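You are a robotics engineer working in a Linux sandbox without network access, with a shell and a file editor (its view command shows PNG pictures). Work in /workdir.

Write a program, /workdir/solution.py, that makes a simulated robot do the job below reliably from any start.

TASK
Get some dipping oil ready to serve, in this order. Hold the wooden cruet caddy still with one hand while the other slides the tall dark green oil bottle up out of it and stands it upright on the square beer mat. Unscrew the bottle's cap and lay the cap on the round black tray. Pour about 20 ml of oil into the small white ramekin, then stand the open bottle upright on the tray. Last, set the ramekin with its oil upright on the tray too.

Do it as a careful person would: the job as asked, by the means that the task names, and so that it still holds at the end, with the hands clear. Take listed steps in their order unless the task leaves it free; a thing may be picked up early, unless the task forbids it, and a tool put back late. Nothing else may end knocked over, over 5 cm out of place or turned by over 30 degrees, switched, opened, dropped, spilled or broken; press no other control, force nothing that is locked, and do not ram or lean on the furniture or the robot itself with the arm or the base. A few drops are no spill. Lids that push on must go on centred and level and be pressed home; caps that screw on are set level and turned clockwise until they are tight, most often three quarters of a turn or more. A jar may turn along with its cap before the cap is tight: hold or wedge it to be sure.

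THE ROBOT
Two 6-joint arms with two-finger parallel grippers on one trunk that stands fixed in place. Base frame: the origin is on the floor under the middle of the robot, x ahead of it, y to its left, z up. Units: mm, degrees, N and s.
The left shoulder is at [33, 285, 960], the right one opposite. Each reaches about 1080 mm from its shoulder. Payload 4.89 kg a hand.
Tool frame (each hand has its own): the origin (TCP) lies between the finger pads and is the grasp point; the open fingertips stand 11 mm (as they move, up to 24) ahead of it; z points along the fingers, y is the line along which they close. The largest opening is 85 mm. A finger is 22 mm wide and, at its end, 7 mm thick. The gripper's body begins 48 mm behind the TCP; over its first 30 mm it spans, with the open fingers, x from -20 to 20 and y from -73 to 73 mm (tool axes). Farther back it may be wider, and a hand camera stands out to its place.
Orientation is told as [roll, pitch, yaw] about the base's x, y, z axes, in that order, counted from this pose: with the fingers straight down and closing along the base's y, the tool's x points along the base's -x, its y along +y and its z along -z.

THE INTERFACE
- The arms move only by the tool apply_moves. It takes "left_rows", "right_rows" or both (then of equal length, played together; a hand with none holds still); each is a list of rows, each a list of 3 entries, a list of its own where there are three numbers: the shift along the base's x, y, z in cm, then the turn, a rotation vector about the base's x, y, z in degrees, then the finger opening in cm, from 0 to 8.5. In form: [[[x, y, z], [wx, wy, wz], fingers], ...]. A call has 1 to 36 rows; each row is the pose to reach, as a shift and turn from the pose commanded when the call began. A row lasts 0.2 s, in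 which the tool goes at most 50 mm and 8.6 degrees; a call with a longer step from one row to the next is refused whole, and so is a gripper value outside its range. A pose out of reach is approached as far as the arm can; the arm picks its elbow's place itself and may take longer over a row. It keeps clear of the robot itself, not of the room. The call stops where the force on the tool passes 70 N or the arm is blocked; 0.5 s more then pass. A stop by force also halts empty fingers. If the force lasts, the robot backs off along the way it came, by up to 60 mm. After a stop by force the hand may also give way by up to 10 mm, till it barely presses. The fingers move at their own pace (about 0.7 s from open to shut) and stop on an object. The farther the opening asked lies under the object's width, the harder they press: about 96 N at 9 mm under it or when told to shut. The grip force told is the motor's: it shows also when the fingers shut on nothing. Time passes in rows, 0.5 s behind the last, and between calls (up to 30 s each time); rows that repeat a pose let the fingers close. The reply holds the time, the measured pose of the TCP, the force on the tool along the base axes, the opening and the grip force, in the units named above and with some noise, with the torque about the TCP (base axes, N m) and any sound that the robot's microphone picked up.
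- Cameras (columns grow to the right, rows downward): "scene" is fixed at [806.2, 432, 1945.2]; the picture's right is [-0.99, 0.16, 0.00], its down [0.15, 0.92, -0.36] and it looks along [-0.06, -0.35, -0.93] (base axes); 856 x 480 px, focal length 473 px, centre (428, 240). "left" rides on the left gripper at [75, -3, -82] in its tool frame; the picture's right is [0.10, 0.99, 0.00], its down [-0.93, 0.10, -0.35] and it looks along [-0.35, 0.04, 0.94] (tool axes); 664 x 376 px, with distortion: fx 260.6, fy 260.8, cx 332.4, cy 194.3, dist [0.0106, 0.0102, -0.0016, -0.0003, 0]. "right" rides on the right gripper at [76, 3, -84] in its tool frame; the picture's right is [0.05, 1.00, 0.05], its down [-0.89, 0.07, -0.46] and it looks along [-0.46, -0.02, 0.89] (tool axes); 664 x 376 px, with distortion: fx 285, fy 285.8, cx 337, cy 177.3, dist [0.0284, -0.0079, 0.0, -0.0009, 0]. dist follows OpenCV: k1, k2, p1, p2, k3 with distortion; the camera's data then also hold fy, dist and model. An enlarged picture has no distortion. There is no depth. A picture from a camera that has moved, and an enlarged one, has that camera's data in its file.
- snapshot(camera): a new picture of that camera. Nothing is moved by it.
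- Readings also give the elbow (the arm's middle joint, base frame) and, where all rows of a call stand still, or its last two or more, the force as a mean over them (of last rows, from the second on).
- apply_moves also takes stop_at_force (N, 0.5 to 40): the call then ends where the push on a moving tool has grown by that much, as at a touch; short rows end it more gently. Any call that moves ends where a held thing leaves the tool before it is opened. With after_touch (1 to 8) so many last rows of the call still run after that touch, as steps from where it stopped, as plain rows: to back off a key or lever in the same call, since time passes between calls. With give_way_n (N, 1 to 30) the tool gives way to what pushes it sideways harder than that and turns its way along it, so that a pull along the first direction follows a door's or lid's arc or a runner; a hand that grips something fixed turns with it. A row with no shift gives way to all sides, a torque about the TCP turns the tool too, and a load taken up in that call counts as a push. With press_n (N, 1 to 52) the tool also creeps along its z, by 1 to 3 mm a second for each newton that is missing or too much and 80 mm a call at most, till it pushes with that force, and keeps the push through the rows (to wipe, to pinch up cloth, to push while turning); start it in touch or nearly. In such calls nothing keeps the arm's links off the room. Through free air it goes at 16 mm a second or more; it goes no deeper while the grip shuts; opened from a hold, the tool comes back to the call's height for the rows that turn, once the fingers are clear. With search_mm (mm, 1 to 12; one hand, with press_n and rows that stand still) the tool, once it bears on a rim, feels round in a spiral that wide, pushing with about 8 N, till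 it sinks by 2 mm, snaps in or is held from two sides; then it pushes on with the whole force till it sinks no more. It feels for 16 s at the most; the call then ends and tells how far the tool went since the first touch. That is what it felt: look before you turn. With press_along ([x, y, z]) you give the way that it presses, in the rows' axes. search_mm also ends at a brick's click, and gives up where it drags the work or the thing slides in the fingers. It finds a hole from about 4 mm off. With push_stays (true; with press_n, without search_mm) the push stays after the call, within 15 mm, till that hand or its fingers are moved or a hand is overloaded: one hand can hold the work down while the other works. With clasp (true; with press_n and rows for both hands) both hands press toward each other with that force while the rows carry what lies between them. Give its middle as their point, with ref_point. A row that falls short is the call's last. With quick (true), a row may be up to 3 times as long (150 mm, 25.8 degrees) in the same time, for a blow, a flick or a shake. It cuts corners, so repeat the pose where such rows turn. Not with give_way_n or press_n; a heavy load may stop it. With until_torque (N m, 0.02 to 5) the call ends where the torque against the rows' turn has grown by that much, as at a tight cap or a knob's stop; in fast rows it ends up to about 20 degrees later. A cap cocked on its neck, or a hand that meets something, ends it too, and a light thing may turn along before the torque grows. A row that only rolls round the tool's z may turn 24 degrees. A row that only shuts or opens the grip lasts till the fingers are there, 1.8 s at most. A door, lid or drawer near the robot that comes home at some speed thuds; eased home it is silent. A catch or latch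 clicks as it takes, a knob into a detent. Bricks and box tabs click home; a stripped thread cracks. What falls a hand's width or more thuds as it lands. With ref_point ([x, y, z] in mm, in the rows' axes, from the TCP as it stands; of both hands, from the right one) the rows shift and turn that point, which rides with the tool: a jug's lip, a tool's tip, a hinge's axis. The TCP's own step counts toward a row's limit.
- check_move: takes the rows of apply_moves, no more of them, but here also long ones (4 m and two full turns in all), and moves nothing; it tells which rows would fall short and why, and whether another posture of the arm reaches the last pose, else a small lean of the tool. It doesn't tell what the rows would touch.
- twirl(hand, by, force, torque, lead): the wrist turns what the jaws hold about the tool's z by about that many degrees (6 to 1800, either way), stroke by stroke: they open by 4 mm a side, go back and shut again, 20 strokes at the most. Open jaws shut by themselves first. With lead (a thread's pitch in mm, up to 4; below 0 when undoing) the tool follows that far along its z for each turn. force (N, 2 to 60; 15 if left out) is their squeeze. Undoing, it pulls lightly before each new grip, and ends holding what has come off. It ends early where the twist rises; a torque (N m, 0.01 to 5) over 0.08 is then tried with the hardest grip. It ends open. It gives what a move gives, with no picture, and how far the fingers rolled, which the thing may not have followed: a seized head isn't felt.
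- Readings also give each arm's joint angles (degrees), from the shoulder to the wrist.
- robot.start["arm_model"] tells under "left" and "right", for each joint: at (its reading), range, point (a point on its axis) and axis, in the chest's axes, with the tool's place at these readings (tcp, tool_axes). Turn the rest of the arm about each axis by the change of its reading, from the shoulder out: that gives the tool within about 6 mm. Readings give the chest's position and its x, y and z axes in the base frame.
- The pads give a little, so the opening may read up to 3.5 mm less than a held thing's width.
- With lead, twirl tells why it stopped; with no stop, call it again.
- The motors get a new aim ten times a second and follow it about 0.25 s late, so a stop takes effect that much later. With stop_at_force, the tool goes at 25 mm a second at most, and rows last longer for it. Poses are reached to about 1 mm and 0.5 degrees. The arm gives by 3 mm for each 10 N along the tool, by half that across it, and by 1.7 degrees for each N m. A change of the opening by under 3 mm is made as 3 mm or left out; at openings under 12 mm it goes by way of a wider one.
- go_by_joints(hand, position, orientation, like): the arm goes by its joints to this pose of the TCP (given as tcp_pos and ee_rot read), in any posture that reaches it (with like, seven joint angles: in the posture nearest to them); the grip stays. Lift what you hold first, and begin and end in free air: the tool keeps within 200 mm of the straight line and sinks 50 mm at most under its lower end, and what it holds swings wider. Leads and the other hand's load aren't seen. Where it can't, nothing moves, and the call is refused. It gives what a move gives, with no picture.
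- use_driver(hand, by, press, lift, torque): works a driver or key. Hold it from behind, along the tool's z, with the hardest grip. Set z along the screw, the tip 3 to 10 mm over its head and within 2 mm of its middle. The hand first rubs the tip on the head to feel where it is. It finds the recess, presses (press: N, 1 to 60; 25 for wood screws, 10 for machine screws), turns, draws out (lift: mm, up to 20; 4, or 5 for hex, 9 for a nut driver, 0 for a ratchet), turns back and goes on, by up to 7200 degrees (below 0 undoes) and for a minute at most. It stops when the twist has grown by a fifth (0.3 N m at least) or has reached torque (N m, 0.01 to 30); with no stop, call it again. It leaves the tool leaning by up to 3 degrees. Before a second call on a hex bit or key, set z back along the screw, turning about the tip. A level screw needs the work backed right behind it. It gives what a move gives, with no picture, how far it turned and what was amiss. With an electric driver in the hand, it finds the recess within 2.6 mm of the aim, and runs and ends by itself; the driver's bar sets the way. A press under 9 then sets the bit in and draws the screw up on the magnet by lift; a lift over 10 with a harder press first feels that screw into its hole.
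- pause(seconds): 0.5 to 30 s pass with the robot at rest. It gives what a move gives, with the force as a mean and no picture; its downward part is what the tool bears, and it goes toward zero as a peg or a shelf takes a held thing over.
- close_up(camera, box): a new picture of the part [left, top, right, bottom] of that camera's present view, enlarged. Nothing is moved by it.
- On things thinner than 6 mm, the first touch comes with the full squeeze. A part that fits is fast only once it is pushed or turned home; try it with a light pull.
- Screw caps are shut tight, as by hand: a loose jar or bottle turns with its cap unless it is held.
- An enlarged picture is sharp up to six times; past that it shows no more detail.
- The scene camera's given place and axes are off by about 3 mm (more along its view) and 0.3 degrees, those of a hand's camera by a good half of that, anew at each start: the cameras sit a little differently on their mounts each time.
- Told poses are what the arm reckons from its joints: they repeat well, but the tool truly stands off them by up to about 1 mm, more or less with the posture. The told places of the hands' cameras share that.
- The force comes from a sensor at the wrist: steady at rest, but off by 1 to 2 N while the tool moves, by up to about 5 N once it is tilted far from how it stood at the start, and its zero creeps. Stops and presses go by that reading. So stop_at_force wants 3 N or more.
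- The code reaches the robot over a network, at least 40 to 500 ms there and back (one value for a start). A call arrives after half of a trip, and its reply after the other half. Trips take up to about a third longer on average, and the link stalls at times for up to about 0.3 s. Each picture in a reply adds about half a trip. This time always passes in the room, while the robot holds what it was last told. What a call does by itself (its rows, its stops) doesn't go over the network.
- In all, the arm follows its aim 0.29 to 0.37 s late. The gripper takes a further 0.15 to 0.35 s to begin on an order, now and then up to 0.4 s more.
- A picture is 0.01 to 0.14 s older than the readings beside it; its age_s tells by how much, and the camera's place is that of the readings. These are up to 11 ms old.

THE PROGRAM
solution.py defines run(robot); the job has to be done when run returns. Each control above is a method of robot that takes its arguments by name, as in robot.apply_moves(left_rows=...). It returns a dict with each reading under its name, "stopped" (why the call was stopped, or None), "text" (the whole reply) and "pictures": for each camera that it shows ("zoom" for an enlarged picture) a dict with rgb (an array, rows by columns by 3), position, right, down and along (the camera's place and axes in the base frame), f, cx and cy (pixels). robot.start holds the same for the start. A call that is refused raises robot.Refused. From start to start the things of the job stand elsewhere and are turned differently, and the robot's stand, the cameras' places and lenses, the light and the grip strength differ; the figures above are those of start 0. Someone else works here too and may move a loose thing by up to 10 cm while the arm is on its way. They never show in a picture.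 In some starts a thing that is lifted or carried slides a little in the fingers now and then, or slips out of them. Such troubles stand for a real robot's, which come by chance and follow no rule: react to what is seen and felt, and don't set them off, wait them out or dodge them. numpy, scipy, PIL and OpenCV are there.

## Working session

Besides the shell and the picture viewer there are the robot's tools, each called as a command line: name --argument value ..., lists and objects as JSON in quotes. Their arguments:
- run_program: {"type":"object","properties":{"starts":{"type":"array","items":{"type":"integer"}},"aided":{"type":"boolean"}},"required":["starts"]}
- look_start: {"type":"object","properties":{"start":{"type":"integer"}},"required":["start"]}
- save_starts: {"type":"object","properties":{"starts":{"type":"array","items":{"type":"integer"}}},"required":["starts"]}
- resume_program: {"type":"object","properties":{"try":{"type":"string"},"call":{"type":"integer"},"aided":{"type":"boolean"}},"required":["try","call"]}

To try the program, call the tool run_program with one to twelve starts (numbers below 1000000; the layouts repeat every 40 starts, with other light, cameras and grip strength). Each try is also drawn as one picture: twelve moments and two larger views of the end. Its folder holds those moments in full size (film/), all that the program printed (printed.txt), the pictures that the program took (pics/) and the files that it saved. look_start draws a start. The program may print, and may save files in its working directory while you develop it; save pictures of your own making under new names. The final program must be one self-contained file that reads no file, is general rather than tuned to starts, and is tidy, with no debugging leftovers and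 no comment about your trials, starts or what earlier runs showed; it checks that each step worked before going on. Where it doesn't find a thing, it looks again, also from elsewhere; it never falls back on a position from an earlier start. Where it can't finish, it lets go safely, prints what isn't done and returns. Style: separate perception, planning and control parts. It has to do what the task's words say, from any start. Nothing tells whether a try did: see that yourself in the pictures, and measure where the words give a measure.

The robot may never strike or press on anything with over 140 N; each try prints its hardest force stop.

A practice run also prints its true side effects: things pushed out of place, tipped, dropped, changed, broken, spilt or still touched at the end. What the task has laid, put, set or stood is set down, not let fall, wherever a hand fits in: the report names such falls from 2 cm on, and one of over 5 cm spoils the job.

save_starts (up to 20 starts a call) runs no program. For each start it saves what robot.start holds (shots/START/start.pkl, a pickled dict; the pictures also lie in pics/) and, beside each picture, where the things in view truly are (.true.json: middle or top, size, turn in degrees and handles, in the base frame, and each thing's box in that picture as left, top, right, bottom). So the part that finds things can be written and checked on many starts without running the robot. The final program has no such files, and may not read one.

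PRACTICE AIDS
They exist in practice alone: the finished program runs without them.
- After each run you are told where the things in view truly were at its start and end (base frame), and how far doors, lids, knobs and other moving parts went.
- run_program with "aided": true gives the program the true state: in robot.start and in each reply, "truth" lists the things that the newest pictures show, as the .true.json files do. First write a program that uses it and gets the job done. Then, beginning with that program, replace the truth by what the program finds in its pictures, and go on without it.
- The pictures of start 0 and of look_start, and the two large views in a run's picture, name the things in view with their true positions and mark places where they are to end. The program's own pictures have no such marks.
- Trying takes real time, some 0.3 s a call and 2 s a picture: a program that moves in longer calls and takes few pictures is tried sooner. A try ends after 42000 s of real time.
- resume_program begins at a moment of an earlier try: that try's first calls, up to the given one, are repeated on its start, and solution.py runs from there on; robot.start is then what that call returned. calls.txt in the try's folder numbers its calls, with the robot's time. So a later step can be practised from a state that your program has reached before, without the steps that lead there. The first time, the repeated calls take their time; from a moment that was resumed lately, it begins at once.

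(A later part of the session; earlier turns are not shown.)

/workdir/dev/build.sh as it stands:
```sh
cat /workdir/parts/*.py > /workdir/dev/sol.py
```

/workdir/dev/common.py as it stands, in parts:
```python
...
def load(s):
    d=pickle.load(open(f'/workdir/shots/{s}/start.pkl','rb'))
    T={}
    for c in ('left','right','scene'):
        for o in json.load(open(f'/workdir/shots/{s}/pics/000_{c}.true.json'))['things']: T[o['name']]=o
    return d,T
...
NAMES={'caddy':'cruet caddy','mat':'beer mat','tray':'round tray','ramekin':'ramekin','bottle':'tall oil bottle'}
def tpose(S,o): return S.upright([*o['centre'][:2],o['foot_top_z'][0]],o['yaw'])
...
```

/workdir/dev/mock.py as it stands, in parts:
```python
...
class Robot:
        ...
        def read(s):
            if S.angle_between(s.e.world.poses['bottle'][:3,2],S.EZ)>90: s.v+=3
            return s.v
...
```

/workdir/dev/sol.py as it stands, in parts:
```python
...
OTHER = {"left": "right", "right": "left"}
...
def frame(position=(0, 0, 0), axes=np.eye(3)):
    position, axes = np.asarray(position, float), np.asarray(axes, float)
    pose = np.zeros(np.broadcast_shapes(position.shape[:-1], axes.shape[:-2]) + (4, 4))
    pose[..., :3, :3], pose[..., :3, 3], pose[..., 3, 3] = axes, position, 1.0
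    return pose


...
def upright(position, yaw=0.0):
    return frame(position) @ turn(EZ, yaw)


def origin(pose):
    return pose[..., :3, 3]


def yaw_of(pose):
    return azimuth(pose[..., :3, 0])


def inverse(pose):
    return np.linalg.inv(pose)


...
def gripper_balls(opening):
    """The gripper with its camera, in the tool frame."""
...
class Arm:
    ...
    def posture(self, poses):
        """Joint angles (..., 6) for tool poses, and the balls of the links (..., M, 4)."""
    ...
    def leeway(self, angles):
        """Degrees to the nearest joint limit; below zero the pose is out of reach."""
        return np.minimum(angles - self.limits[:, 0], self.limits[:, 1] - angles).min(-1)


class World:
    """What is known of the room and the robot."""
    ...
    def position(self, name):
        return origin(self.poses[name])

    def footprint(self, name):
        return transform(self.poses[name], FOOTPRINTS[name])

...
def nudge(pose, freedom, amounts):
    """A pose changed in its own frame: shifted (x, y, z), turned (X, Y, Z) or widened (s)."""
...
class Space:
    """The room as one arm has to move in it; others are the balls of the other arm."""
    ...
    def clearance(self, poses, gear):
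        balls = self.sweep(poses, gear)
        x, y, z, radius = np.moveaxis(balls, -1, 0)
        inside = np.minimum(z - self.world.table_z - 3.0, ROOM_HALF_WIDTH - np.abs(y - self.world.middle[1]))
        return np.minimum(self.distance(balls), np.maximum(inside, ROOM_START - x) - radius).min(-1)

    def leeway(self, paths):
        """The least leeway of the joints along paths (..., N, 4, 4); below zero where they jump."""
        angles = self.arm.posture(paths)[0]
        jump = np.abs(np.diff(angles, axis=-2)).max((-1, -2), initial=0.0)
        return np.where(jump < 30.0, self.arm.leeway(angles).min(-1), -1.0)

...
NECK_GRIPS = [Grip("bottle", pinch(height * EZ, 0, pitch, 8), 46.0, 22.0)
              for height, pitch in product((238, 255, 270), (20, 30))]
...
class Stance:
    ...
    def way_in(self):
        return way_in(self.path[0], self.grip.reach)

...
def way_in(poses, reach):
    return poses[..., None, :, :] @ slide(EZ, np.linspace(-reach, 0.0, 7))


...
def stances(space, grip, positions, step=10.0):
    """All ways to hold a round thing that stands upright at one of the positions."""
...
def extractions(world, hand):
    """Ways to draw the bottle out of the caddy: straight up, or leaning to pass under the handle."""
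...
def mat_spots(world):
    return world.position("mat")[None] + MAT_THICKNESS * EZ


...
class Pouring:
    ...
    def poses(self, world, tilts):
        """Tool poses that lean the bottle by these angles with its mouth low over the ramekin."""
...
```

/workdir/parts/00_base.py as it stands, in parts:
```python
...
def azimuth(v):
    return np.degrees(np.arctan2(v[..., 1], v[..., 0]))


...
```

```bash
        return np.where(shows[..., None], sample(view.log_colour(blur=0.8), uv), np.nan)

    def volume(self, level):
        depth = level - self.FLOOR
        return np.pi * (self.FLOOR_RADIUS + self.FLARE * depth / 2) ** 2 * depth / 1000.0

    def read(self):
        """Millilitres in the ramekin; the first reading is taken to be of the dry one."""
        view = self.picture()
        floor = grid(spread(36.0, 1.5), spread(36.0, 1.5), [self.FLOOR])
        _, green, blue = self.colours(view, floor[norm(floor[:, :2]) < self.FLOOR_RADIUS - 3.0]).T
        if self.dry is None:
            self.dry = green - blue
        yellowing = green - blue - self.dry
        wet = np.sum(yellowing > 0.13) / max(np.isfinite(yellowing).sum(), 1)
        puddle = wet * self.volume(self.FLOOR + self.FILM)
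        if wet < 0.6:
            return puddle

        radii = self.FLOOR_RADIUS + self.FLARE * (self.HEIGHTS - self.FLOOR)
        around = heading(azimuth(origin(self.pose) - view.eye) + np.arange(-45.0, 45.0, 0.5))
        wall = self.colours(view, radii[:, None, None] * around + self.HEIGHTS[:, None, None] * EZ)[..., 2]
        profile = np.exp(wall[:, np.isfinite(wall[15:80]).all(0)]).mean(1)
        return max(puddle, self.volume(step_position(self.HEIGHTS, profile)))


def step_position(places, profile):
    """Where a profile rises most steeply."""
    slope = np.convolve(np.nan_to_num(np.gradient(profile)), np.hanning(11), "same")
    top = np.maximum(slope - 0.6 * slope.max(), 0) * (np.abs(places - places[slope.argmax()]) < 1.5)
    return places @ top / max(top.sum(), 1e-9)


E
cat > parts/30_control.py <<'E'
# =============================================================================
# Control
# =============================================================================

MAX_ROWS, OPEN = 36, 85.0


def eased(waypoints, step, step_angle):
    """Poses along the legs between waypoints that start and end each leg slowly."""
    poses = []
    for leg in zip(waypoints[:-1], waypoints[1:]):
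        fine, at = line(leg, step / 4, step_angle / 4), 0
        while at < len(fine) - 1:
            at += min(4, 1 + at, (len(fine) - at) // 2)
            poses.append(fine[at])
    return np.array(poses)


class Hands:
    """Moves the hands and keeps the world's picture of them up to date."""

    def __init__(self, robot, world):
        self.robot, self.world, self.reply = robot, world, robot.start
        self.fingers = {hand: OPEN for hand in HANDS}
        self.grips = {}

    def call(self, control, **arguments):
        self.reply = getattr(self.robot, control)(**arguments)
        self.world.update(self.reply)
        for hand, (name, _) in list(self.world.held.items()):
            if self.fingers[hand] < self.grips[hand].width and self.world.openings[hand] < 0.35 * self.grips[hand].width:
                del self.world.held[hand]
                raise Slipped(hand, name)
        return self.reply["stopped"]

    def force(self, hand):
        return np.array(self.reply[hand + "_force"], float)

    def play(self, hand, poses, **options):
        """Sends a hand through poses, one to a row; returns why it stopped early, if it did."""
        for first in range(0, len(poses), MAX_ROWS):
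            here, part = self.world.tools[hand], np.asarray(poses[first:first + MAX_ROWS])
            rows = [[(shift / 10).tolist(), spin.tolist(), self.fingers[hand] / 10]
                    for shift, spin in zip(origin(part) - origin(here), turn_between(here, part))]
            stopped = self.call("apply_moves", **{hand + "_rows": rows}, **options)
            if stopped:
                return stopped
        return None

    def follow(self, hand, poses, **options):
        stopped = self.play(hand, poses, **options)
        here = self.world.tools[hand]
        if norm(origin(here) - origin(poses[-1])) > 6.0 or norm(turn_between(here, poses[-1])) > 3.5:
            raise Failure(f"the {hand} hand did not arrive ({stopped or 'it fell short'})")

    def trace(self, hand, path, step=10.0, **options):
        """Follows a path closely, from where the hand is."""
        fine = line([self.world.tools[hand], *path], step / 8, 0.5)
        self.follow(hand, fine[::-8][::-1], **options)

    def travel(self, hand, goal, opening=None):
        """Takes a hand to a pose by a clear way."""
        world = self.world
        gear = world.gear(hand)
        if opening is not None:
            self.fingers[hand] = min(opening, self.fingers[hand])
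            gear = np.vstack([gear, gripper_balls(opening)]) if opening > world.openings[hand] else gripper_balls(opening)
        space = Space(world, hand, others=world.arm_balls(OTHER[hand]))
        poses = eased(space.route(world.tools[hand], goal, gear), *((32.0, 6.0) if hand in world.held else (44.0, 7.5)))
        self.follow(hand, poses)
        if opening is not None and opening > self.fingers[hand]:
            self.set_fingers(hand, opening)

    def set_fingers(self, hand, opening):
        self.fingers[hand] = opening
        self.play(hand, [self.world.tools[hand]] * 2)

    def close_on(self, hand, grip):
        self.set_fingers(hand, 0.0)
        if not -4.5 < self.world.openings[hand] - grip.width < 4.0:
            raise Failure(f"the {hand} hand missed the {grip.thing}")
        self.hold(hand, grip)

    def hold(self, hand, grip):
        self.grips[hand] = grip
        self.world.held[hand] = grip.thing, grip.pose
        self.world.update(self.reply)

    def lower(self, hand, drop):
        """Lowers a load that is expected to land after drop until it is felt to."""
        floor, last = origin(self.world.tools[hand])[2] - drop, np.inf
        for _ in range(4):
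            left = origin(self.world.tools[hand])[2] - floor
            heights = np.r_[np.arange(left - 4.0, 8.0, -4.0), np.arange(min(left - 1.5, 8.0), -20.0, -1.5)]
            if not self.play(hand, slide(EZ, heights - left) @ self.world.tools[hand], stop_at_force=4.0):
                break
            left = origin(self.world.tools[hand])[2] - floor
            if left < 6.0 or last - left < 2.0:
                return
            last = left
        raise Failure(f"the {self.grips[hand].thing} did not land")

    def release(self, hand):
        """Opens the fingers and draws the hand straight back."""
        grip = self.grips[hand]
        self.world.held.pop(hand, None)
        self.set_fingers(hand, grip.opening)
        self.trace(hand, [self.world.tools[hand] @ slide(EZ, -grip.reach)], 14.0)

    def unscrew(self, hand):
        """Turns the cap between the fingers until it comes off; tells whether it did."""
        for _ in range(3):
            stopped = self.call("twirl", hand=hand, by=-900.0, force=30.0, torque=2.5, lead=-3.0)
            holding = self.world.openings[hand] < CAP_GRIP.width + 1.5
            self.fingers[hand] = CAP_GRIP.width + (-5.0 if holding else 8.0)
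            if holding:
                return self.world.openings[hand] > CAP_GRIP.width - 4.5
        return False


E
cat > parts/40_job.py <<'E'
# =============================================================================
# The job
# =============================================================================

OIL_WANTED, OIL_ENOUGH = 20.0, 17.5
MOVED = 14.0        # a thing that is found farther than this from where it was needs a new plan
ATTEMPTS = 4


def displacement(before, after, point):
    return norm(transform(after @ inverse(before), point[None])[0] - point)


class Job:
    """The steps of the job; each takes up the work wherever an earlier attempt left it."""

    def __init__(self, robot):
        self.world = World(robot.start)
        self.eyes, self.hands = Eyes(robot, self.world), Hands(robot, self.world)
        self.oil = 0.0

    # ---- getting about and looking

    def free_hands(self):
        return [hand for hand in HANDS if hand not in self.world.held]

    def stand_back(self, hand, sweep=NO_BALLS):
        """Takes a free hand to a lookout that is clear of the other arm and of what that will sweep."""
        goal = plan_lookout(self.world, hand, np.vstack([sweep, self.world.arm_balls(OTHER[hand])]))
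        if norm(origin(goal) - origin(self.world.tools[hand])) > 10.0:
            self.hands.travel(hand, goal, OPEN)

    def go_to(self, stance, goal, opening=None):
        if OTHER[stance.hand] not in self.world.held:
            self.stand_back(OTHER[stance.hand], stance.sweep(Space(self.world, stance.hand)))
        self.hands.travel(stance.hand, goal, opening)

    def look_around(self, target, without=()):
        """Takes the free hands to one view of a target after another, pausing at each."""
        for elevation, distance in ((45.0, 400.0), (65.0, 480.0), (35.0, 600.0)):
            for hand in self.free_hands():
                space = Space(self.world, hand, others=self.world.arm_balls(OTHER[hand]))
                sight_space = Space(self.world, hand, without, self.world.arm_balls(OTHER[hand]))
                poses, merits = viewpoints(sight_space, target + 40.0 * EZ, [distance], [elevation], 10.0)
                merits = space.rate(poses[:, None], gripper_balls(OPEN), merits)
                if np.isfinite(merits.max()):
                    self.hands.travel(hand, poses[merits.argmax()], OPEN)
                    yield hand

    def find(self, name):
        """Brings a thing's pose up to date, from other viewpoints if need be."""
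        if self.eyes.locate(name):
            return
        middle = transform(self.world.poses[name], self.eyes.outline(name).middle[None])[0]
        if not any(self.eyes.locate(name, 160.0) for _ in self.look_around(middle, (name, "caddy", "bottle"))):
            raise Failure(f"the {name} is not to be seen")

    def survey(self):
        world, eyes = self.world, self.eyes
        names = ("mat", "tray", "ramekin", "caddy")
        world.poses, world.table, eyes.scene_error = {}, None, np.zeros(3)
        world.table_z = USUAL_TABLE_HEIGHT
        overview = eyes.snapshot("scene")
        for name in names[:3]:
            world.poses.update((name, pose) for pose in eyes.scan(overview, name)[:1])
        world.middle = np.mean([origin(pose) for pose in world.poses.values()], 0)
        world.poses = {}
        for hand in HANDS:
            self.stand_back(hand)

        views, groups = [eyes.snapshot(camera) for camera in ("scene", *HANDS)], {}
        for name in names:
            elsewhere = (eyes.snapshot(hand) for hand in self.look_around(world.middle + 250.0 * EZ, names))
            groups[name] = eyes.discover(name, chain(views, elsewhere))
            if not groups[name]:
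                raise Failure(f"the {name} is not to be seen")
        eyes.chart(groups, views)
        elsewhere = self.look_around(world.position("caddy") + 180.0 * EZ, names)
        if not any(eyes.discover_bottle() for _ in chain([None], elsewhere)):
            raise Failure("the bottle is not to be seen")

    # ---- taking and setting down

    def take(self, name, plan):
        """Grips a thing as planned, following it if it is moved, and lifts it; returns the hand."""
        world, hands = self.world, self.hands
        for _ in range(ATTEMPTS):
            stance, before = plan(), world.poses[name]
            self.go_to(stance, stance.way_in[0], stance.grip.opening)
            self.find(name)
            stayed = norm(origin(world.tools[stance.hand]) - origin(stance.way_in[0])) < MOVED
            if stayed and displacement(before, world.poses[name], origin(stance.path[0])) < MOVED:
                break
        else:
            raise Failure(f"the {name} does not stay where it was seen")
        stance = stance.moved(world.poses[name] @ inverse(before))
        try:
            hands.trace(stance.hand, stance.way_in[::6], 5.0, stop_at_force=12.0)
            hands.close_on(stance.hand, stance.grip)
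        except Failure:
            hands.set_fingers(stance.hand, stance.grip.opening)
            hands.trace(stance.hand, stance.way_in[:1])
            raise
        if len(stance.path) > 1:
            hands.trace(stance.hand, stance.path[1:])
        return stance.hand

    def put(self, hand, plan, support=None):
        """Sets a hand's load down as planned, following the support if it is moved."""
        world, hands = self.world, self.hands
        name = hands.grips[hand].thing
        for _ in range(ATTEMPTS):
            stance, before = plan(), world.poses.get(support)
            self.go_to(stance, stance.path[-1])
            if support is None:
                break
            self.eyes.locate(support)
            shift = world.position(support) - origin(before)
            if norm(shift) < MOVED:
                stance = stance.moved(frame(shift))
                hands.trace(hand, stance.path[-1:])
                break
        else:
            raise Failure(f"the {support} does not stay where it was seen")
        hands.lower(hand, LIFT)
        hands.release(hand)
        world.poses[name] = frame(origin(stance.place))

    def fetch(self, name, hand, grips, positions):
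        """Gets a thing into a hand, by way of the other hand and the table if it is out of reach."""
        world, other = self.world, OTHER[hand]
        if world.holder(name) == hand:
            return
        if world.holder(name) or not carrying(world, hand, grips, positions()):
            if not world.holder(name):
                self.take(name, lambda: best(carrying(world, other, grips, table_spots(world, name)[::3]), f"take the {name}"))
            self.put(other, lambda: plan_relay(world, other, self.hands.grips[other], grips))
        self.take(name, lambda: best(carrying(world, hand, grips, positions()), f"take the {name}"))

    def on_tray(self, name):
        return norm((self.world.position(name) - self.world.position("tray"))[:2]) < tray_room(self.world, name)

    def bring_to_tray(self, name, grips):
        world, hands = self.world, self.hands
        spots = lambda: tray_spots(world, name)
        if world.holder(name) or not self.on_tray(name):
            self.find("tray")
            hand = world.holder(name)
            if hand is None:
                self.find(name)
                ways = [way for hand in HANDS for way in carrying(world, hand, grips, spots())]
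                hand = ranked(ways)[0].hand if ways else tray_hand(world)
            elif not stances(Space(world, hand), hands.grips[hand], spots()):
                hand = OTHER[hand]
            self.fetch(name, hand, grips, spots)
            self.put(hand, lambda: plan_tray_place(world, hand, hands.grips[hand]), "tray")
        self.find(name)
        self.find("tray")
        if not self.on_tray(name):
            raise Failure(f"the {name} is not on the tray")

    # ---- the steps

    def bottle_to_mat(self):
        world, hands = self.world, self.hands
        on_mat = lambda: norm((world.position("bottle") - world.position("mat"))[:2]) < MAT_HALF - 30.0
        hand = world.holder("bottle")
        if hand is None and world.bottle_in_caddy():
            taker = OTHER[world.holder("caddy") or self.take("caddy", lambda: plan_caddy_hold(world))]
            hand = self.take("bottle", lambda: best(extractions(world, taker), "draw out the bottle"))
        elif hand is None and not on_mat():
            hand = self.take("bottle", lambda: best(
                [way for free in self.free_hands() for way in carrying(world, free, NECK_GRIPS, mat_spots(world))],
                "take the bottle"))
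        if hand:
            self.eyes.locate("mat")
            self.put(hand, lambda: best(stances(Space(world, hand), hands.grips[hand], mat_spots(world), 5.0),
                                        "reach the mat"), "mat")
        if world.holder("caddy"):
            hands.release(world.holder("caddy"))
        self.find("bottle")
        self.find("mat")
        if not on_mat():
            raise Failure("the bottle is not on the mat")

    def grip_bottle(self):
        """Gets the bottle's body into the hand that is not on the tray's side, and returns that hand."""
        hand = OTHER[tray_hand(self.world)]
        self.fetch("bottle", hand, BODY_GRIPS, lambda: table_spots(self.world, "bottle"))
        return hand

    def unscrew_cap(self):
        world, hands = self.world, self.hands
        holder = self.grip_bottle()
        opener = OTHER[holder]
        stance = plan_unscrewing(world, holder, hands.grips[holder])
        self.go_to(stance, stance.path[0])
        stance = best(cap_stances(Space(world, opener, ["bottle"]), world.poses["bottle"]), "reach the cap")
        hands.travel(opener, stance.way_in[0], CAP_GRIP.opening)
        world.poses["cap"] = stance.place
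        if not self.eyes.locate("cap", 30.0, 1):
            raise Failure("the cap is not to be seen")
        stance = stance.moved(world.poses["cap"] @ inverse(stance.place))
        hands.trace(opener, stance.way_in[::6], 5.0, stop_at_force=8.0)
        if not hands.unscrew(opener):
            raise Failure("the cap did not come off")
        world.capped = False
        hands.hold(opener, CAP_GRIP)
        hands.trace(opener, [slide(EZ, 45.0) @ world.tools[opener]], 8.0)
        roll = world.arms[opener].posture(world.tools[opener])[0][5] * world.arms[opener].sign
        hands.follow(opener, world.tools[opener] @ turn(EZ, np.linspace(0.0, -roll, 12)))

    def cap_to_tray(self):
        self.bring_to_tray("cap", [CAP_GRIP])

    def pour_oil(self):
        world, hands = self.world, self.hands
        hand = self.grip_bottle()
        watcher = OTHER[hand]
        self.stand_back(watcher)
        self.find("ramekin")
        before, pouring = world.position("ramekin"), plan_pouring(world, hand)
        hands.travel(hand, pouring.poses(world, POUR_TILTS[0]))
        hands.travel(watcher, plan_watch(world, pouring)[0], OPEN)
        tilt = 60.0
        try:
            hands.trace(hand, pouring.poses(world, np.arange(POUR_TILTS[0], tilt + 1, 4.0)), 20.0)
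            self.find("ramekin")
            if norm(world.position("ramekin") - before) > MOVED:
                raise Failure("the ramekin was moved")
            gauge = OilGauge(self.eyes, watcher)
            gauge.read()
            while self.oil < OIL_ENOUGH:
                tilt = self.trickle(pouring, gauge, tilt)
                hands.play(hand, pouring.poses(world, tilt - np.array([3.0, 6.0, 8.0] + [8.0] * 6)))
                self.oil = gauge.read()
        finally:
            tilt = angle_between(world.poses["bottle"][:3, 2], EZ)
            hands.trace(hand, pouring.poses(world, np.linspace(tilt, POUR_TILTS[0], 12)), 20.0)

    def trickle(self, pouring, gauge, tilt):
        """Leans the bottle on in small steps while little runs out, until the rest is on its way."""
        readings = []
        self.hands.trace(pouring.hand, pouring.poses(self.world, [tilt]))
        while True:
            readings.append(gauge.read())
            recent = readings[-3:]
            gain = (recent[-1] - recent[0]) / max(len(recent) - 1, 1)
            if readings[-1] + 1.5 * gain >= OIL_WANTED:
                return tilt
            if readings[-1] < 0.1 or len(readings) > 3 and gain < 0.25:
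                tilt += np.interp(tilt, (60.0, 72.0, 79.0, 83.0), (6.0, 3.0, 1.1, 0.55))
                if tilt > POUR_TILTS[-1]:
                    raise Failure("no more oil comes")
                self.hands.play(pouring.hand, pouring.poses(self.world, [tilt] * 6))
                readings = []
            else:
                time.sleep(0.5)

    def bottle_to_tray(self):
        self.bring_to_tray("bottle", BODY_GRIPS)

    def ramekin_to_tray(self):
        self.bring_to_tray("ramekin", RIM_GRIPS)

    def clear_hands(self):
        for hand in sorted(self.free_hands(), key=lambda hand: -origin(self.world.tools[hand])[0]):
            self.stand_back(hand)


def run(robot):
    job = Job(robot)
    steps = [("find the things", job.survey),
             ("stand the bottle on the beer mat", job.bottle_to_mat),
             ("unscrew the cap", job.unscrew_cap),
             ("lay the cap on the tray", job.cap_to_tray),
             ("pour the oil", job.pour_oil),
             ("stand the bottle on the tray", job.bottle_to_tray),
             ("set the ramekin on the tray", job.ramekin_to_tray),
             ("take the hands away", job.clear_hands)]
    for index, (what, step) in enumerate(steps):
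        for _ in range(ATTEMPTS):
            try:
                step()
                break
            except (Failure, robot.Refused) as trouble:
                print(f"Trying to {what}: {trouble}")
        else:
            print("Not done:", "; ".join(what for what, _ in steps[index:]))
            return
    print(f"Done, with about {job.oil:.0f} ml of oil in the ramekin.")
E
python - <<'E'
p='/workdir/parts/00_base.py';s=open(p).read()
s=s.replace("from copy import copy\n","import time\nfrom copy import copy\n").replace("import product","import chain, product")
s=s.replace('''    """A step could not be done."""
''','''    """A step could not be done."""


class Slipped(Failure):
    """A thing has left the fingers."""

    def __init__(self, hand, thing):
        super().__init__(f"the {thing} slipped out of the {hand} hand")
        self.hand, self.thing = hand, thing
''').replace("TRAY_RADIUS, TRAY_RIM, TRAY_FLOOR = 175.0, 24.0, 5.0\n","TRAY_RADIUS, TRAY_RIM, TRAY_FLOOR = 175.0, 24.0, 5.0\nUSUAL_TABLE_HEIGHT = 745.0      # where the search begins; the cameras tell the true one\n")
open(p,'w').write(s)
p='/workdir/parts/05_model.py';s=open(p).read()
s=s.replace('''    def set_pose(self, name, pose):
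        self.poses[name] = pose
''','''    def parts(self, name):
        return ("bottle", "cap") if self.capped and name in ("bottle", "cap") else (name,)

    def riders(self, name):
        """The things that stand on or in a thing."""
        return [other for other in ("bottle", "cap", "ramekin")
                if name in ("caddy", "tray") and other in self.poses and not self.holder(other)
                and outside_hull(self.footprint(name), self.position(other)) < 0]

    def set_pose(self, name, pose):
        if norm(origin(pose) - self.position(name)) > 10.0:
            for rider in self.riders(name):
                self.poses[rider] = frame(origin(pose @ inverse(self.poses[name]) @ self.poses[rider]))
        self.poses[name] = pose
''').replace('''        for hand, (name, grip) in self.held.items():
            self.poses[name] = self.tools[hand] @ inverse(grip)
''','''        for hand, (name, grip) in self.held.items():
            if name != "caddy":
                self.poses[name] = self.tools[hand] @ inverse(grip)
''')
open(p,'w').write(s)
E
cat > dev/mock.py <<'E'
"""Kinematic mock of the whole job on saved layouts: python dev/mock.py [-p seed] starts"""
import sys,time,traceback;sys.path.insert(0,'/workdir/dev')
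from common import *
import sol as S
from scipy.spatial.transform import Rotation as Rot
S.time.sleep=lambda t:None
class Robot:
    class Refused(Exception):pass
    def __init__(s,d):
        s.start=d;s.P={h:S.tool_pose(d,h) for h in S.HANDS};s.w={h:85. for h in S.HANDS};s.t=0;s.block={h:0 for h in S.HANDS};s.minclear=99;s.maxz=0
    def reply(s):
        r={'stopped':None,'time_s':s.t,'text':''}
        for h in S.HANDS:
            r[h+'_tcp_pos']=S.origin(s.P[h]);r[h+'_ee_rot']=Rot.from_matrix((s.P[h]@S.FINGERS_DOWN)[:3,:3]).as_euler('xyz',degrees=True);r[h+'_grip_width']=s.w[h];r[h+'_force']=[0,0,0];r[h+'_moment']=[0,0,0]
        return r
    def apply_moves(s,left_rows=None,right_rows=None,**k):
        h='left' if left_rows else 'right';rows=left_rows or right_rows;P0=s.P[h];assert len(rows)<=36
        for d,w,g in rows:
            P=S.frame(S.origin(P0)+10*np.array(d),Rot.from_rotvec(w,degrees=True).as_matrix()@P0[:3,:3]);tb=S.turn_between(s.P[h],P)
            assert S.norm(S.origin(P)-S.origin(s.P[h]))<50 and (S.norm(tb)<8.6 or abs(tb@P[:3,2])>.999*S.norm(tb) and S.norm(tb)<24),(d,w,tb)
            s.P[h]=P;s.w[h]=max(g*10,s.block[h])
        s.t+=.2*len(rows)+.8
        return s.reply()
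    def pause(s,seconds): s.t+=seconds;return s.reply()
    def twirl(s,hand,**k):
        s.P[hand]=s.P[hand]@S.turn(S.EZ,-150);s.w[hand]=s.block[hand]=27.3;s.t+=20;return dict(s.reply(),stopped='it has come off its thread and is still held')
def clutter(s,W):
    import os
    f=f'/workdir/dev/cache/clutter{s}.npy'
    if os.path.exists(f): return np.load(f)
    return S.NO_BALLS
def go(s,seed=None,verbose=False):
    d,T=load(s);R=Robot(d);log=[];rng=np.random.default_rng(None if seed is None else seed*100+s)
    def survey(job):
        W=job.world;W.poses={n:tpose(S,T[NAMES[n]]) for n in NAMES};W.table_z=W.poses['caddy'][2,3]
        for n in('bottle','ramekin','tray'): W.poses[n]=S.frame(W.position(n))
        W.poses['tray']=S.nudge(W.poses['tray'],'s',[T['round tray']['size'][0]/3.5-100])
        four=('mat','tray','ramekin','caddy');W.table=np.vstack([W.footprint(n) for n in four]);W.middle=np.mean([W.position(n) for n in four],0)
        W.clutter=clutter(s,W)
        if seed is not None:
            for _ in range(200):
                n=four[rng.integers(4)];sh=S.heading(rng.uniform(0,360))*rng.uniform(40,100);fp=W.footprint(n)+sh;fp=S.resample(np.vstack([fp,fp[:1]]),10)[0]
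                if all(S.outside_hull(W.footprint(o),fp).min()>10 for o in four if o!=n) and S.cKDTree(W.clutter[:,:2]).query(fp[:,:2])[0].min()>10 and fp[:,0].min()>W.table[:,0].min()-10 and (W.position(n)+sh)[0]<max(1030,W.position(n)[0]):
                    W.set_pose(n,S.frame(sh)@W.poses[n]);log.append(f'[{n} {sh[0]:.0f},{sh[1]:.0f}]');break
        for h in S.HANDS: job.stand_back(h)
    S.Job.survey=survey;S.Eyes.locate=lambda *a,**k:[1]
    for nm in ('locate_cap','locate_load'): setattr(S.Eyes,nm,lambda *a,**k:True)
    class G:
        def __init__(s,e,c,*a): s.v=0;s.e=e;W=e.world;r=S.origin(W.tools[c]@W.arms[c].mount)-W.position('ramekin');log.append(f'watch({S.norm(r):.0f},{90-S.angle_between(r,S.EZ):.0f},{S.wrap(S.azimuth(r)-S.azimuth(W.position("bottle")-W.position("ramekin"))):.0f})')
        def read(s):
            if S.angle_between(s.e.world.poses['bottle'][:3,2],S.EZ)>90: s.v+=3
            return s.v
    S.OilGauge=G
    def close_on(self,hand,grip): R.block[hand]=grip.width;orig['close_on'](self,hand,grip);log.append(f'{hand[0].upper()}+{grip.thing[:3]}({self.world.arms[hand].leeway(self.world.arms[hand].posture(R.P[hand])[0]):.0f})')
    def lower(self,hand,drop): self.trace(hand,[S.slide(S.EZ,-drop)@R.P[hand]]);log.append(f'{hand[0].upper()}-({self.world.arms[hand].leeway(self.world.arms[hand].posture(R.P[hand])[0]):.0f})')
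    def release(self,hand): R.block[hand]=0;orig['release'](self,hand)
    def best(o,w):
        b=orig['best'](o,w)
        if w.startswith('draw'): log.append(f'm{b.merit:.0f} lean{S.angle_between((b.path[-1]@S.inverse(b.grip.pose))[:3,2],S.EZ):.0f}')
        return b
    S.Hands.close_on=close_on;S.Hands.lower=lower;S.Hands.release=release;S.best=best
    S.print=lambda *a:log.append('\n     !!'+' '.join(a)) if not a[0].startswith('Done') else None
    t=time.time()
    try: S.run(R)
    except Exception: log.append(traceback.format_exc())
    print(f'{s:2d} cpu{time.time()-t:.0f} sim{R.t:.0f}',' '.join(log),flush=True)
orig={'close_on':S.Hands.close_on,'release':S.Hands.release,'best':S.best}
if __name__=='__main__':
    a=sys.argv[1:];seed=None
    if a[0]=='-p': seed=int(a[1]);a=a[2:]
    S.ATTEMPTS=1
    for s in map(int,a): go(s,seed)
E
sh dev/build.sh; OMP_NUM_THREADS=1 python dev/mock.py 0 7
```

```text
 0 cpu1 sim40 L+cad(49) m40 lean0 R+bot(18) R-(47) 
     !!Trying to unscrew the cap: no way was found to take the bottle 
     !!Not done: unscrew the cap; lay the cap on the tray; pour the oil; stand the bottle on the tray; set the ramekin on the tray; take the hands away
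 7 cpu11 sim219 R+cad(48) m43 lean0 L+bot(57) L-(51) R+bot(51) L-(47) watch(336,49,-122) R-(46) L+ram(45) L-(48)
```

```bash
cd /workdir && sed -i 's/lambda: table_spots(self.world, "bottle"))/lambda: self.world.position("bottle"))/' parts/40_job.py && sh dev/build.sh; cat > dev/mockall.sh <<'E'
cd /workdir; export OMP_NUM_THREADS=1 OPENBLAS_NUM_THREADS=1
python dev/mock.py $@ $(seq 0 19) > /tmp/m1.txt & python dev/mock.py $@ $(seq 20 39) > /tmp/m2.txt; wait; cat /tmp/m1.txt /tmp/m2.txt | grep -v 'Not done'
E
sh dev/mockall.sh
```

```text
 0 cpu5 sim219 L+cad(49) m40 lean0 R+bot(18) R-(47) R+bot(40) L-(52) watch(245,41,-136) R-(47) L+ram(56) L-(53)
 1 cpu10 sim201 L+cad(45) m40 lean0 R+bot(29) R-(50) R+bot(35) L-(51) watch(245,41,-132) R-(48) L+ram(45) 
     !!Trying to set the ramekin on the tray: the left hand finds no clear way 
 2 cpu4 sim226 L+cad(51) m43 lean0 R+bot(39) R-(50) R+bot(48) L-(62) watch(335,41,-148) R-(25) L+ram(46) L-(62)
 3 cpu1 sim5 
     !!Trying to stand the bottle on the beer mat: no way was found to hold the caddy and draw out the bottle 
 4 cpu0 sim5 
     !!Trying to stand the bottle on the beer mat: no way was found to hold the caddy and draw out the bottle 
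 5 cpu4 sim223 R+cad(29) m42 lean0 L+bot(33) L-(39) R+bot(51) L-(58) watch(445,41,-116) R-(38) R+ram(49) R-(4)
 6 cpu10 sim209 L+cad(51) m34 lean18 R+bot(31) R-(47) R+bot(39) L-(63) watch(245,41,-141) R-(38) L+ram(37) 
     !!Trying to set the ramekin on the tray: the left hand finds no clear way 
 7 cpu11 sim219 R+cad(48) m43 lean0 L+bot(57) L-(51) R+bot(51) L-(47) watch(336,49,-122) R-(46) L+ram(45) L-(48)
 8 cpu5 sim241 L+cad(52) m43 lean0 R+bot(43) R-(49) R+bot(46) L-(63) watch(245,41,-162) R-(50) L+bot(54) L-(50) L+ram(48) L-(64)
 9 cpu4 sim110 L+cad(30) m47 lean0 R+bot(50) R-(49) L+bot(39) R-(47) 
     !!Trying to pour the oil: no way was found to pour into the ramekin 
10 cpu4 sim219 L+cad(48) m45 lean0 R+bot(39) R-(45) R+bot(37) L-(46) watch(335,41,-94) R-(45) L+ram(44) L-(49)
11 cpu5 sim224 L+cad(51) m24 lean13 R+bot(6) R-(47) R+bot(42) L-(48) watch(245,41,-152) R-(31) L+ram(62) L-(55)
12 cpu10 sim208 L+cad(24) m37 lean18 R+bot(32) R-(53) R+bot(35) L-(46) watch(245,41,-144) R-(46) L+ram(45) 
     !!Trying to set the ramekin on the tray: the left hand finds no clear way 
13 cpu4 sim216 L+cad(51) m42 lean0 R+bot(27) R-(48) R+bot(43) L-(45) watch(245,41,-136) R-(46) L+ram(49) L-(50)
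14 cpu8 sim112 L+cad(49) m35 lean0 R+bot(9) R-(59) R+bot(48) L-(52) 
     !!Trying to pour the oil: the right hand finds no clear way 
15 cpu10 sim203 L+cad(54) m43 lean0 R+bot(24) R-(44) R+bot(43) L-(61) watch(245,41,-136) R-(20) L+ram(45) 
     !!Trying to set the ramekin on the tray: the left hand finds no clear way 
16 cpu6 sim237 L+cad(50) m47 lean0 R+bot(50) R-(50) R+bot(45) L-(51) watch(245,41,-132) R-(54) L+bot(49) L-(51) L+ram(55) L-(59)
17 cpu3 sim221 L+cad(52) m35 lean0 R+bot(9) R-(51) R+bot(46) L-(46) watch(245,41,-141) R-(39) R+ram(49) R-(40)
18 cpu8 sim227 L+cad(45) m44 lean0 R+bot(38) R-(27) R+bot(13) L-(64) watch(245,41,-136) R-(40) L+ram(39) L-(56)
19 cpu4 sim244 L+cad(33) m41 lean0 R+bot(22) R-(50) R+bot(55) L-(53) watch(245,41,-146) R-(55) L+bot(52) L-(50) L+ram(46) L-(51)
20 cpu4 sim249 L+cad(41) m36 lean0 R+bot(12) R-(49) R+bot(50) L-(67) watch(245,41,-168) R-(52) L+bot(52) L-(52) L+ram(47) L-(62)
21 cpu8 sim229 L+cad(48) m30 lean18 R+bot(20) R-(49) R+bot(44) L-(61) watch(245,41,-126) R-(29) L+ram(44) L-(50)
22 cpu1 sim5 
     !!Trying to stand the bottle on the beer mat: no way was found to hold the caddy and draw out the bottle 
23 cpu5 sim223 L+cad(57) m29 lean13 R+bot(13) R-(50) R+bot(51) L-(47) watch(245,41,-152) R-(45) L+ram(60) L-(54)
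24 cpu5 sim233 R+cad(51) m43 lean0 L+bot(45) L-(52) L+bot(50) R-(18) watch(445,41,111) L-(40) R+bot(46) R-(37) L+ram(46) 
     !!Trying to set the ramekin on the tray: no way was found to pass on the ramekin 
25 cpu0 sim5 
     !!Trying to stand the bottle on the beer mat: no way was found to hold the caddy and draw out the bottle 
26 cpu8 sim217 L+cad(54) m40 lean0 R+bot(20) R-(51) R+bot(47) L-(50) watch(245,41,-132) R-(44) L+ram(58) L-(58)
27 cpu8 sim231 L+cad(27) m37 lean18 R+bot(51) R-(52) R+bot(34) L-(50) watch(245,41,-134) R-(26) L+ram(46) L-(54)
28 cpu7 sim219 L+cad(29) m47 lean0 R+bot(61) R-(48) R+bot(48) L-(49) watch(245,41,-136) R-(14) L+ram(57) L-(60)
29 cpu1 sim5 
     !!Trying to stand the bottle on the beer mat: no way was found to hold the caddy and draw out the bottle 
30 cpu5 sim29 L+cad(36) m39 lean0 R+bot(19) 
     !!Trying to stand the bottle on the beer mat: the right hand finds no clear way 
31 cpu4 sim235 L+cad(50) m38 lean0 R+bot(17) R-(50) R+bot(51) L-(54) watch(245,41,-136) R-(51) L+bot(52) L-(49) L+ram(49) L-(59)
32 cpu11 sim204 L+cad(45) m46 lean0 R+bot(65) R-(41) R+bot(36) L-(45) watch(335,41,-148) R-(48) L+ram(54) 
     !!Trying to set the ramekin on the tray: the left hand finds no clear way 
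33 cpu0 sim5 
     !!Trying to stand the bottle on the beer mat: no way was found to hold the caddy and draw out the bottle 
34 cpu10 sim202 L+cad(44) m45 lean0 R+bot(48) R-(28) R+bot(24) L-(67) watch(245,41,-142) R-(41) L+ram(45) 
     !!Trying to set the ramekin on the tray: the left hand finds no clear way 
35 cpu5 sim219 L+cad(42) m36 lean18 R+bot(26) R-(53) R+bot(54) L-(56) watch(245,41,178) R-(36) L+ram(47) L-(48)
36 cpu0 sim6 
     !!Trying to stand the bottle on the beer mat: no way was found to hold the caddy and draw out the bottle 
37 cpu8 sim221 L+cad(49) m37 lean0 R+bot(16) R-(52) R+bot(45) L-(47) watch(245,41,-136) R-(40) L+ram(60) L-(53)
38 cpu3 sim219 L+cad(15) m38 lean18 R+bot(44) R-(45) R+bot(47) L-(60) watch(245,41,-136) R-(36) L+ram(46) L-(53)
39 cpu10 sim198 L+cad(53) m45 lean0 R+bot(37) R-(50) R+bot(51) L-(48) watch(245,41,-136) R-(18) L+ram(61) 
     !!Trying to set the ramekin on the tray: the left hand finds no clear way 
```

```bash
cd /workdir && cat > dev/t7.py <<'E'
import sys;sys.path.insert(0,'/workdir/dev')
from common import *
import sol as S
np.set_printoptions(linewidth=250,precision=0,suppress=True)
def world(s):
    d,T=load(s);W=S.World(d);W.poses={n:tpose(S,T[NAMES[n]]) for n in NAMES};W.table_z=W.poses['caddy'][2,3]
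    for n in('bottle','ramekin','tray'): W.poses[n]=S.frame(W.position(n))
    W.poses['tray']=S.nudge(W.poses['tray'],'s',[T['round tray']['size'][0]/3.5-100])
    four=('mat','tray','ramekin','caddy');W.table=np.vstack([W.footprint(n) for n in four]);W.middle=np.mean([W.position(n) for n in four],0);return W
if __name__=='__main__':
  for s in map(int,sys.argv[1:]):
    W=world(s);print(s,S.origin(S.inverse(W.poses['caddy'])@W.poses['bottle']),S.yaw_of(W.poses['caddy']))
    yaws=np.arange(-120,121,10.);print('yaw  ',' '.join('%4d'%y for y in yaws))
    for h in S.HANDS:
        sp=S.Space(W,h,['bottle']);g=S.NECK_GRIPS[0];p=S.way_in(S.upright(W.position('bottle'),yaws)@g.pose,g.reach)
        print(h[0],'lee',' '.join('%4d'%y for y in sp.leeway(p)),len(S.stances(sp,g,S.mat_spots(W))),len(S.extractions(W,h)))
        print(h[0],'clr',' '.join('%4d'%y for y in sp.clearance(p,S.gripper_balls(g.opening)).min(-1)))
E
python dev/t7.py 3 4 22 25 29 33 36
```

```text
3 [-41.  10.   8.] -85.0
yaw   -120 -110 -100  -90  -80  -70  -60  -50  -40  -30  -20  -10    0   10   20   30   40   50   60   70   80   90  100  110  120
l lee  -12  -12  -12    7    8   13   21   31   43   51   51   50   49   43   32   22   10  -12  -12  -12  -12  -12  -12  -12  -12 6 160
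l clr   36   43   44   43   44   45   45   44   35   19    4  -10  -22  -17  -21  -25  -21  -17  -22  -14  -26  -18  -31  -27  -30
r lee  -12  -12  -12  -12  -12  -12  -12  -12  -12  -12  -12   16   27   34   38   39   38   34   28   19    7  -12  -12  -12  -12 12 0
r clr  -31  -11    9   32   44   45   36   29   26   19    4  -10  -22  -17  -21  -25  -21  -17  -22  -10    4   17    8   -5  -16
4 [-36.   7.   8.] 124.0
yaw   -120 -110 -100  -90  -80  -70  -60  -50  -40  -30  -20  -10    0   10   20   30   40   50   60   70   80   90  100  110  120
l lee  -12  -12  -12  -12    8   10   16   25   36   48   53   52   51   49   38   27   17   10  -12  -12  -12  -12  -12  -12  -12 4 29
l clr  -20  -19  -14  -19   -7    8   19   11   -1  -13  -17  -20  -16   -9  -22  -20  -15   -8    5   14   21   26   19   -3  -20
r lee  -12  -12  -12  -12  -12  -12  -12  -12  -12  -12  -12  -12  -12   -3   10   15   14    8  -12  -12  -12  -12  -12  -12  -12 8 0
r clr  -20  -26  -31  -24  -13  -13   -1   11   -1  -13  -17  -20  -16   -9  -22  -20  -15   -8    5   15   23   33   40   44   43
22 [-36.  -6.   8.] 38.0
yaw   -120 -110 -100  -90  -80  -70  -60  -50  -40  -30  -20  -10    0   10   20   30   40   50   60   70   80   90  100  110  120
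l lee  -12  -12  -12  -12   10    8    8   13   21   31   44   55   55   58   53   40   28   18   10    6    6  -12  -12  -12  -12 16 254
l clr   -5  -19  -16  -18  -18  -18  -19  -16  -19   -5   10   25   35   45   45   45   44   45   43   36   26   17    7   -6  -17
r lee  -12  -12  -12  -12  -12  -12  -12  -12  -12  -12  -12  -12  -12  -12  -12  -12  -12  -12  -12  -12  -12  -12  -12  -12  -12 5 0
r clr   -7  -19  -31  -18  -18  -18  -19  -16  -19   -5   10   25   35   45   45   45   44   27   11   -3  -17  -27  -33  -36  -35
25 [-35.  -4.   8.] -26.0
yaw   -120 -110 -100  -90  -80  -70  -60  -50  -40  -30  -20  -10    0   10   20   30   40   50   60   70   80   90  100  110  120
l lee  -12  -12  -12  -12  -12    5   18   26   31   34   33   30   23   11  -12  -12  -12  -12  -12  -12  -12  -12  -12  -12  -12 0 0
l clr  -22  -17  -15    0   15   28   37   45   45   45   45   45   40   31   22   14    0  -14  -16  -19  -17  -11  -19  -24  -22
r lee  -12  -12  -12  -12  -12  -12  -12  -12  -12  -12   10   24   32   37   40   40   37   32   23   15    0  -12  -12  -12  -12 14 136
r clr  -22  -17  -15    0   15   28   37   45   45   45   45   45   40   31   22   14    0  -14  -16  -19  -17  -11  -19  -19  -18
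29 [-37.  -6.   8.] 108.0
yaw   -120 -110 -100  -90  -80  -70  -60  -50  -40  -30  -20  -10    0   10   20   30   40   50   60   70   80   90  100  110  120
l lee  -12  -12  -12  -12   10    8    8   12   20   30   43   54   54   56   54   40   28   18   10    6    6  -12  -12  -12  -12 9 97
l clr  -19  -16  -16   -4    9   19    9   -5  -19  -16  -18  -19  -18  -19  -16  -19   -5   10   26   27   32   45   45   29   16
r lee  -12  -12  -12  -12  -12  -12  -12  -12  -12  -12  -12  -12  -12  -12  -12  -12  -12  -12  -12  -12  -12  -12  -12  -12  -12 6 0
r clr  -19  -16  -18  -33  -27   -9  -20  -12  -19  -16  -18  -19  -18  -19  -16  -19   -5   10   26   36   45   45   45   43   44
33 [-44.   4.   8.] -178.0
yaw   -120 -110 -100  -90  -80  -70  -60  -50  -40  -30  -20  -10    0   10   20   30   40   50   60   70   80   90  100  110  120
l lee  -12  -12  -12  -12  -12  -12    9   20   27   31   32   30   25   16   -3  -12  -12  -12  -12  -12  -12  -12  -12  -12  -12 2 11
l clr   18    2  -12  -19  -18  -19  -21  -19  -19  -19  -12    2   18    4  -10  -22  -17  -21  -15  -18  -22  -16  -17  -18  -44
r lee  -12  -12  -12  -12  -12  -12  -12  -12  -12  -12  -12  -12  -12  -12   -5    0  -12  -12  -12  -12  -12  -12  -12  -12  -12 13 0
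r clr  -40  -30  -15  -22  -18  -20  -21  -19  -19  -19  -12    2   18    4  -10  -22  -17  -21  -15  -18  -22  -16  -17   -1   13
36 [-37.  -8.   8.] -99.0
yaw   -120 -110 -100  -90  -80  -70  -60  -50  -40  -30  -20  -10    0   10   20   30   40   50   60   70   80   90  100  110  120
l lee  -12  -12  -12   11    8    8   12   19   29   41   55   58   60   56   42   30   20   12    6    6  -12  -12  -12  -12  -12 0 0
l clr   45   44   43   43   44   37   29   20   12    0  -13  -17  -21  -17   -8  -21  -21  -15   -9    4   -6  -15  -14  -26  -37
r lee  -12  -12  -12  -12  -12  -12  -12  -12  -12  -12  -12  -12  -12    2   16   21   23   21   14    1  -12  -12  -12  -12  -12 0 0
r clr  -44  -38  -18    5   24   30   26   19   12    0  -13  -17  -21  -17   -8  -21  -21  -15   -9    4   15   15    0  -14  -19
```

```bash
cd /workdir && python - <<'E'
p='/workdir/dev/mock.py';s=open(p).read()
s=s.replace("orig={","""np.set_printoptions(linewidth=250,precision=0,suppress=True)
_route=S.Space.route
def route(self,a,b,g):
    t=time.time()
    try: return _route(self,a,b,g)
    finally:
        if time.time()-t>1.5:
            e=np.array([a,b]);print('   slow route %.1f'%(time.time()-t),self.hand,self.world.held.get(self.hand,[0])[0],S.origin(e).ravel(),S.azimuth(e[:,:3,2]),self.arm.posture(e)[0].ravel(),self.clearance(e,g),S.origin(self.world.tools[S.OTHER[self.hand]]),self.world.position('bottle'))
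S.Space.route=route
orig={""")
open(p,'w').write(s)
E
export OMP_NUM_THREADS=1; python dev/mock.py 1 6 14 30 & python dev/mock.py 7 18 39; wait
```

```text
   slow route 5.5 left ramekin [ 756. -210.  837.  867.  366.  842.] [-55. -30.] [ 30.  60.  60. 152.  76. -21. -13.  45.  88. 160.  67. -37.] [34. 38.] [ 500. -359. 1232.] [728. 210. 757.]
 1 cpu9 sim201 L+cad(45) m40 lean0 R+bot(29) R-(50) R+bot(35) L-(51) watch(245,41,-132) R-(48) L+ram(45) 
     !!Trying to set the ramekin on the tray: the left hand finds no clear way 
     !!Not done: set the ramekin on the tray; take the hands away
   slow route 5.9 left ramekin [ 721. -236.  826.  806.  411.  831.] [-60. -40.] [ 32.  60.  62. 153.  75. -23. -19.  40.  98. 157.  60. -54.] [34. 38.] [ 500. -311. 1221.] [706. 247. 746.]
 7 cpu11 sim219 R+cad(48) m43 lean0 L+bot(57) L-(51) R+bot(51) L-(47) watch(336,49,-122) R-(46) L+ram(45) L-(48)
   slow route 5.0 left ramekin [ 796. -184.  820.  890.  410.  825.] [-5. 10.] [ 37.  67.  54. 162. 112.  23.  -8.  51.  90. 187.  91.   1.] [34. 38.] [ 500. -346. 1216.] [757. 288. 741.]
 6 cpu10 sim209 L+cad(51) m34 lean18 R+bot(31) R-(47) R+bot(39) L-(63) watch(245,41,-141) R-(38) L+ram(37) 
     !!Trying to set the ramekin on the tray: the left hand finds no clear way 
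     !!Not done: set the ramekin on the tray; take the hands away
   slow route 5.4 left ramekin [ 776. -239.  828.  874.  414.  833.] [-65.   0.] [ 28.  66.  54. 160.  65. -27. -12.  48.  94. 188.  82.  -8.] [34. 38.] [ 500. -312. 1224.] [719. 313. 749.]
18 cpu9 sim227 L+cad(45) m44 lean0 R+bot(38) R-(27) R+bot(13) L-(64) watch(245,41,-136) R-(40) L+ram(39) L-(56)
   slow route 4.7 right bottle [ 694.  255.  887.  991. -102.  881.] [30.  0.] [ 41.  61.  71. 197. 100.   5.  14.  69.  54. 188. 103. -38.] [27. 33.] [ 500.  393. 1216.] [696. 256. 766.]
14 cpu8 sim112 L+cad(49) m35 lean0 R+bot(9) R-(59) R+bot(48) L-(52) 
     !!Trying to pour the oil: the right hand finds no clear way 
     !!Not done: pour the oil; stand the bottle on the tray; set the ramekin on the tray; take the hands away
   slow route 7.1 left ramekin [784. 119. 829. 912. 526. 834.] [-50. -40.] [  9.  44.  83. 140.  78. -40. -20.  54.  61. 124.  74. -59.] [34. 38.] [ 500. -255. 1222.] [762. 374. 747.]
39 cpu12 sim198 L+cad(53) m45 lean0 R+bot(37) R-(50) R+bot(51) L-(48) watch(245,41,-136) R-(18) L+ram(61) 
     !!Trying to set the ramekin on the tray: the left hand finds no clear way 
     !!Not done: set the ramekin on the tray; take the hands away
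   slow route 4.1 right bottle [ 851.  -26. 1101. 1036. -368. 1025.] [-50.   0.] [ 31.  58.  30. 103. 149.  73.  -6.  54.  58. 172.  85.  -3.] [22. 35.] [ 854. -160.  874.] [855. -31. 859.]
30 cpu5 sim29 L+cad(36) m39 lean0 R+bot(19) 
     !!Trying to stand the bottle on the beer mat: the right hand finds no clear way 
     !!Not done: stand the bottle on the beer mat; unscrew the cap; lay the cap on the tray; pour the oil; stand the bottle on the tray; set the ramekin on the tray; take the hands away
```

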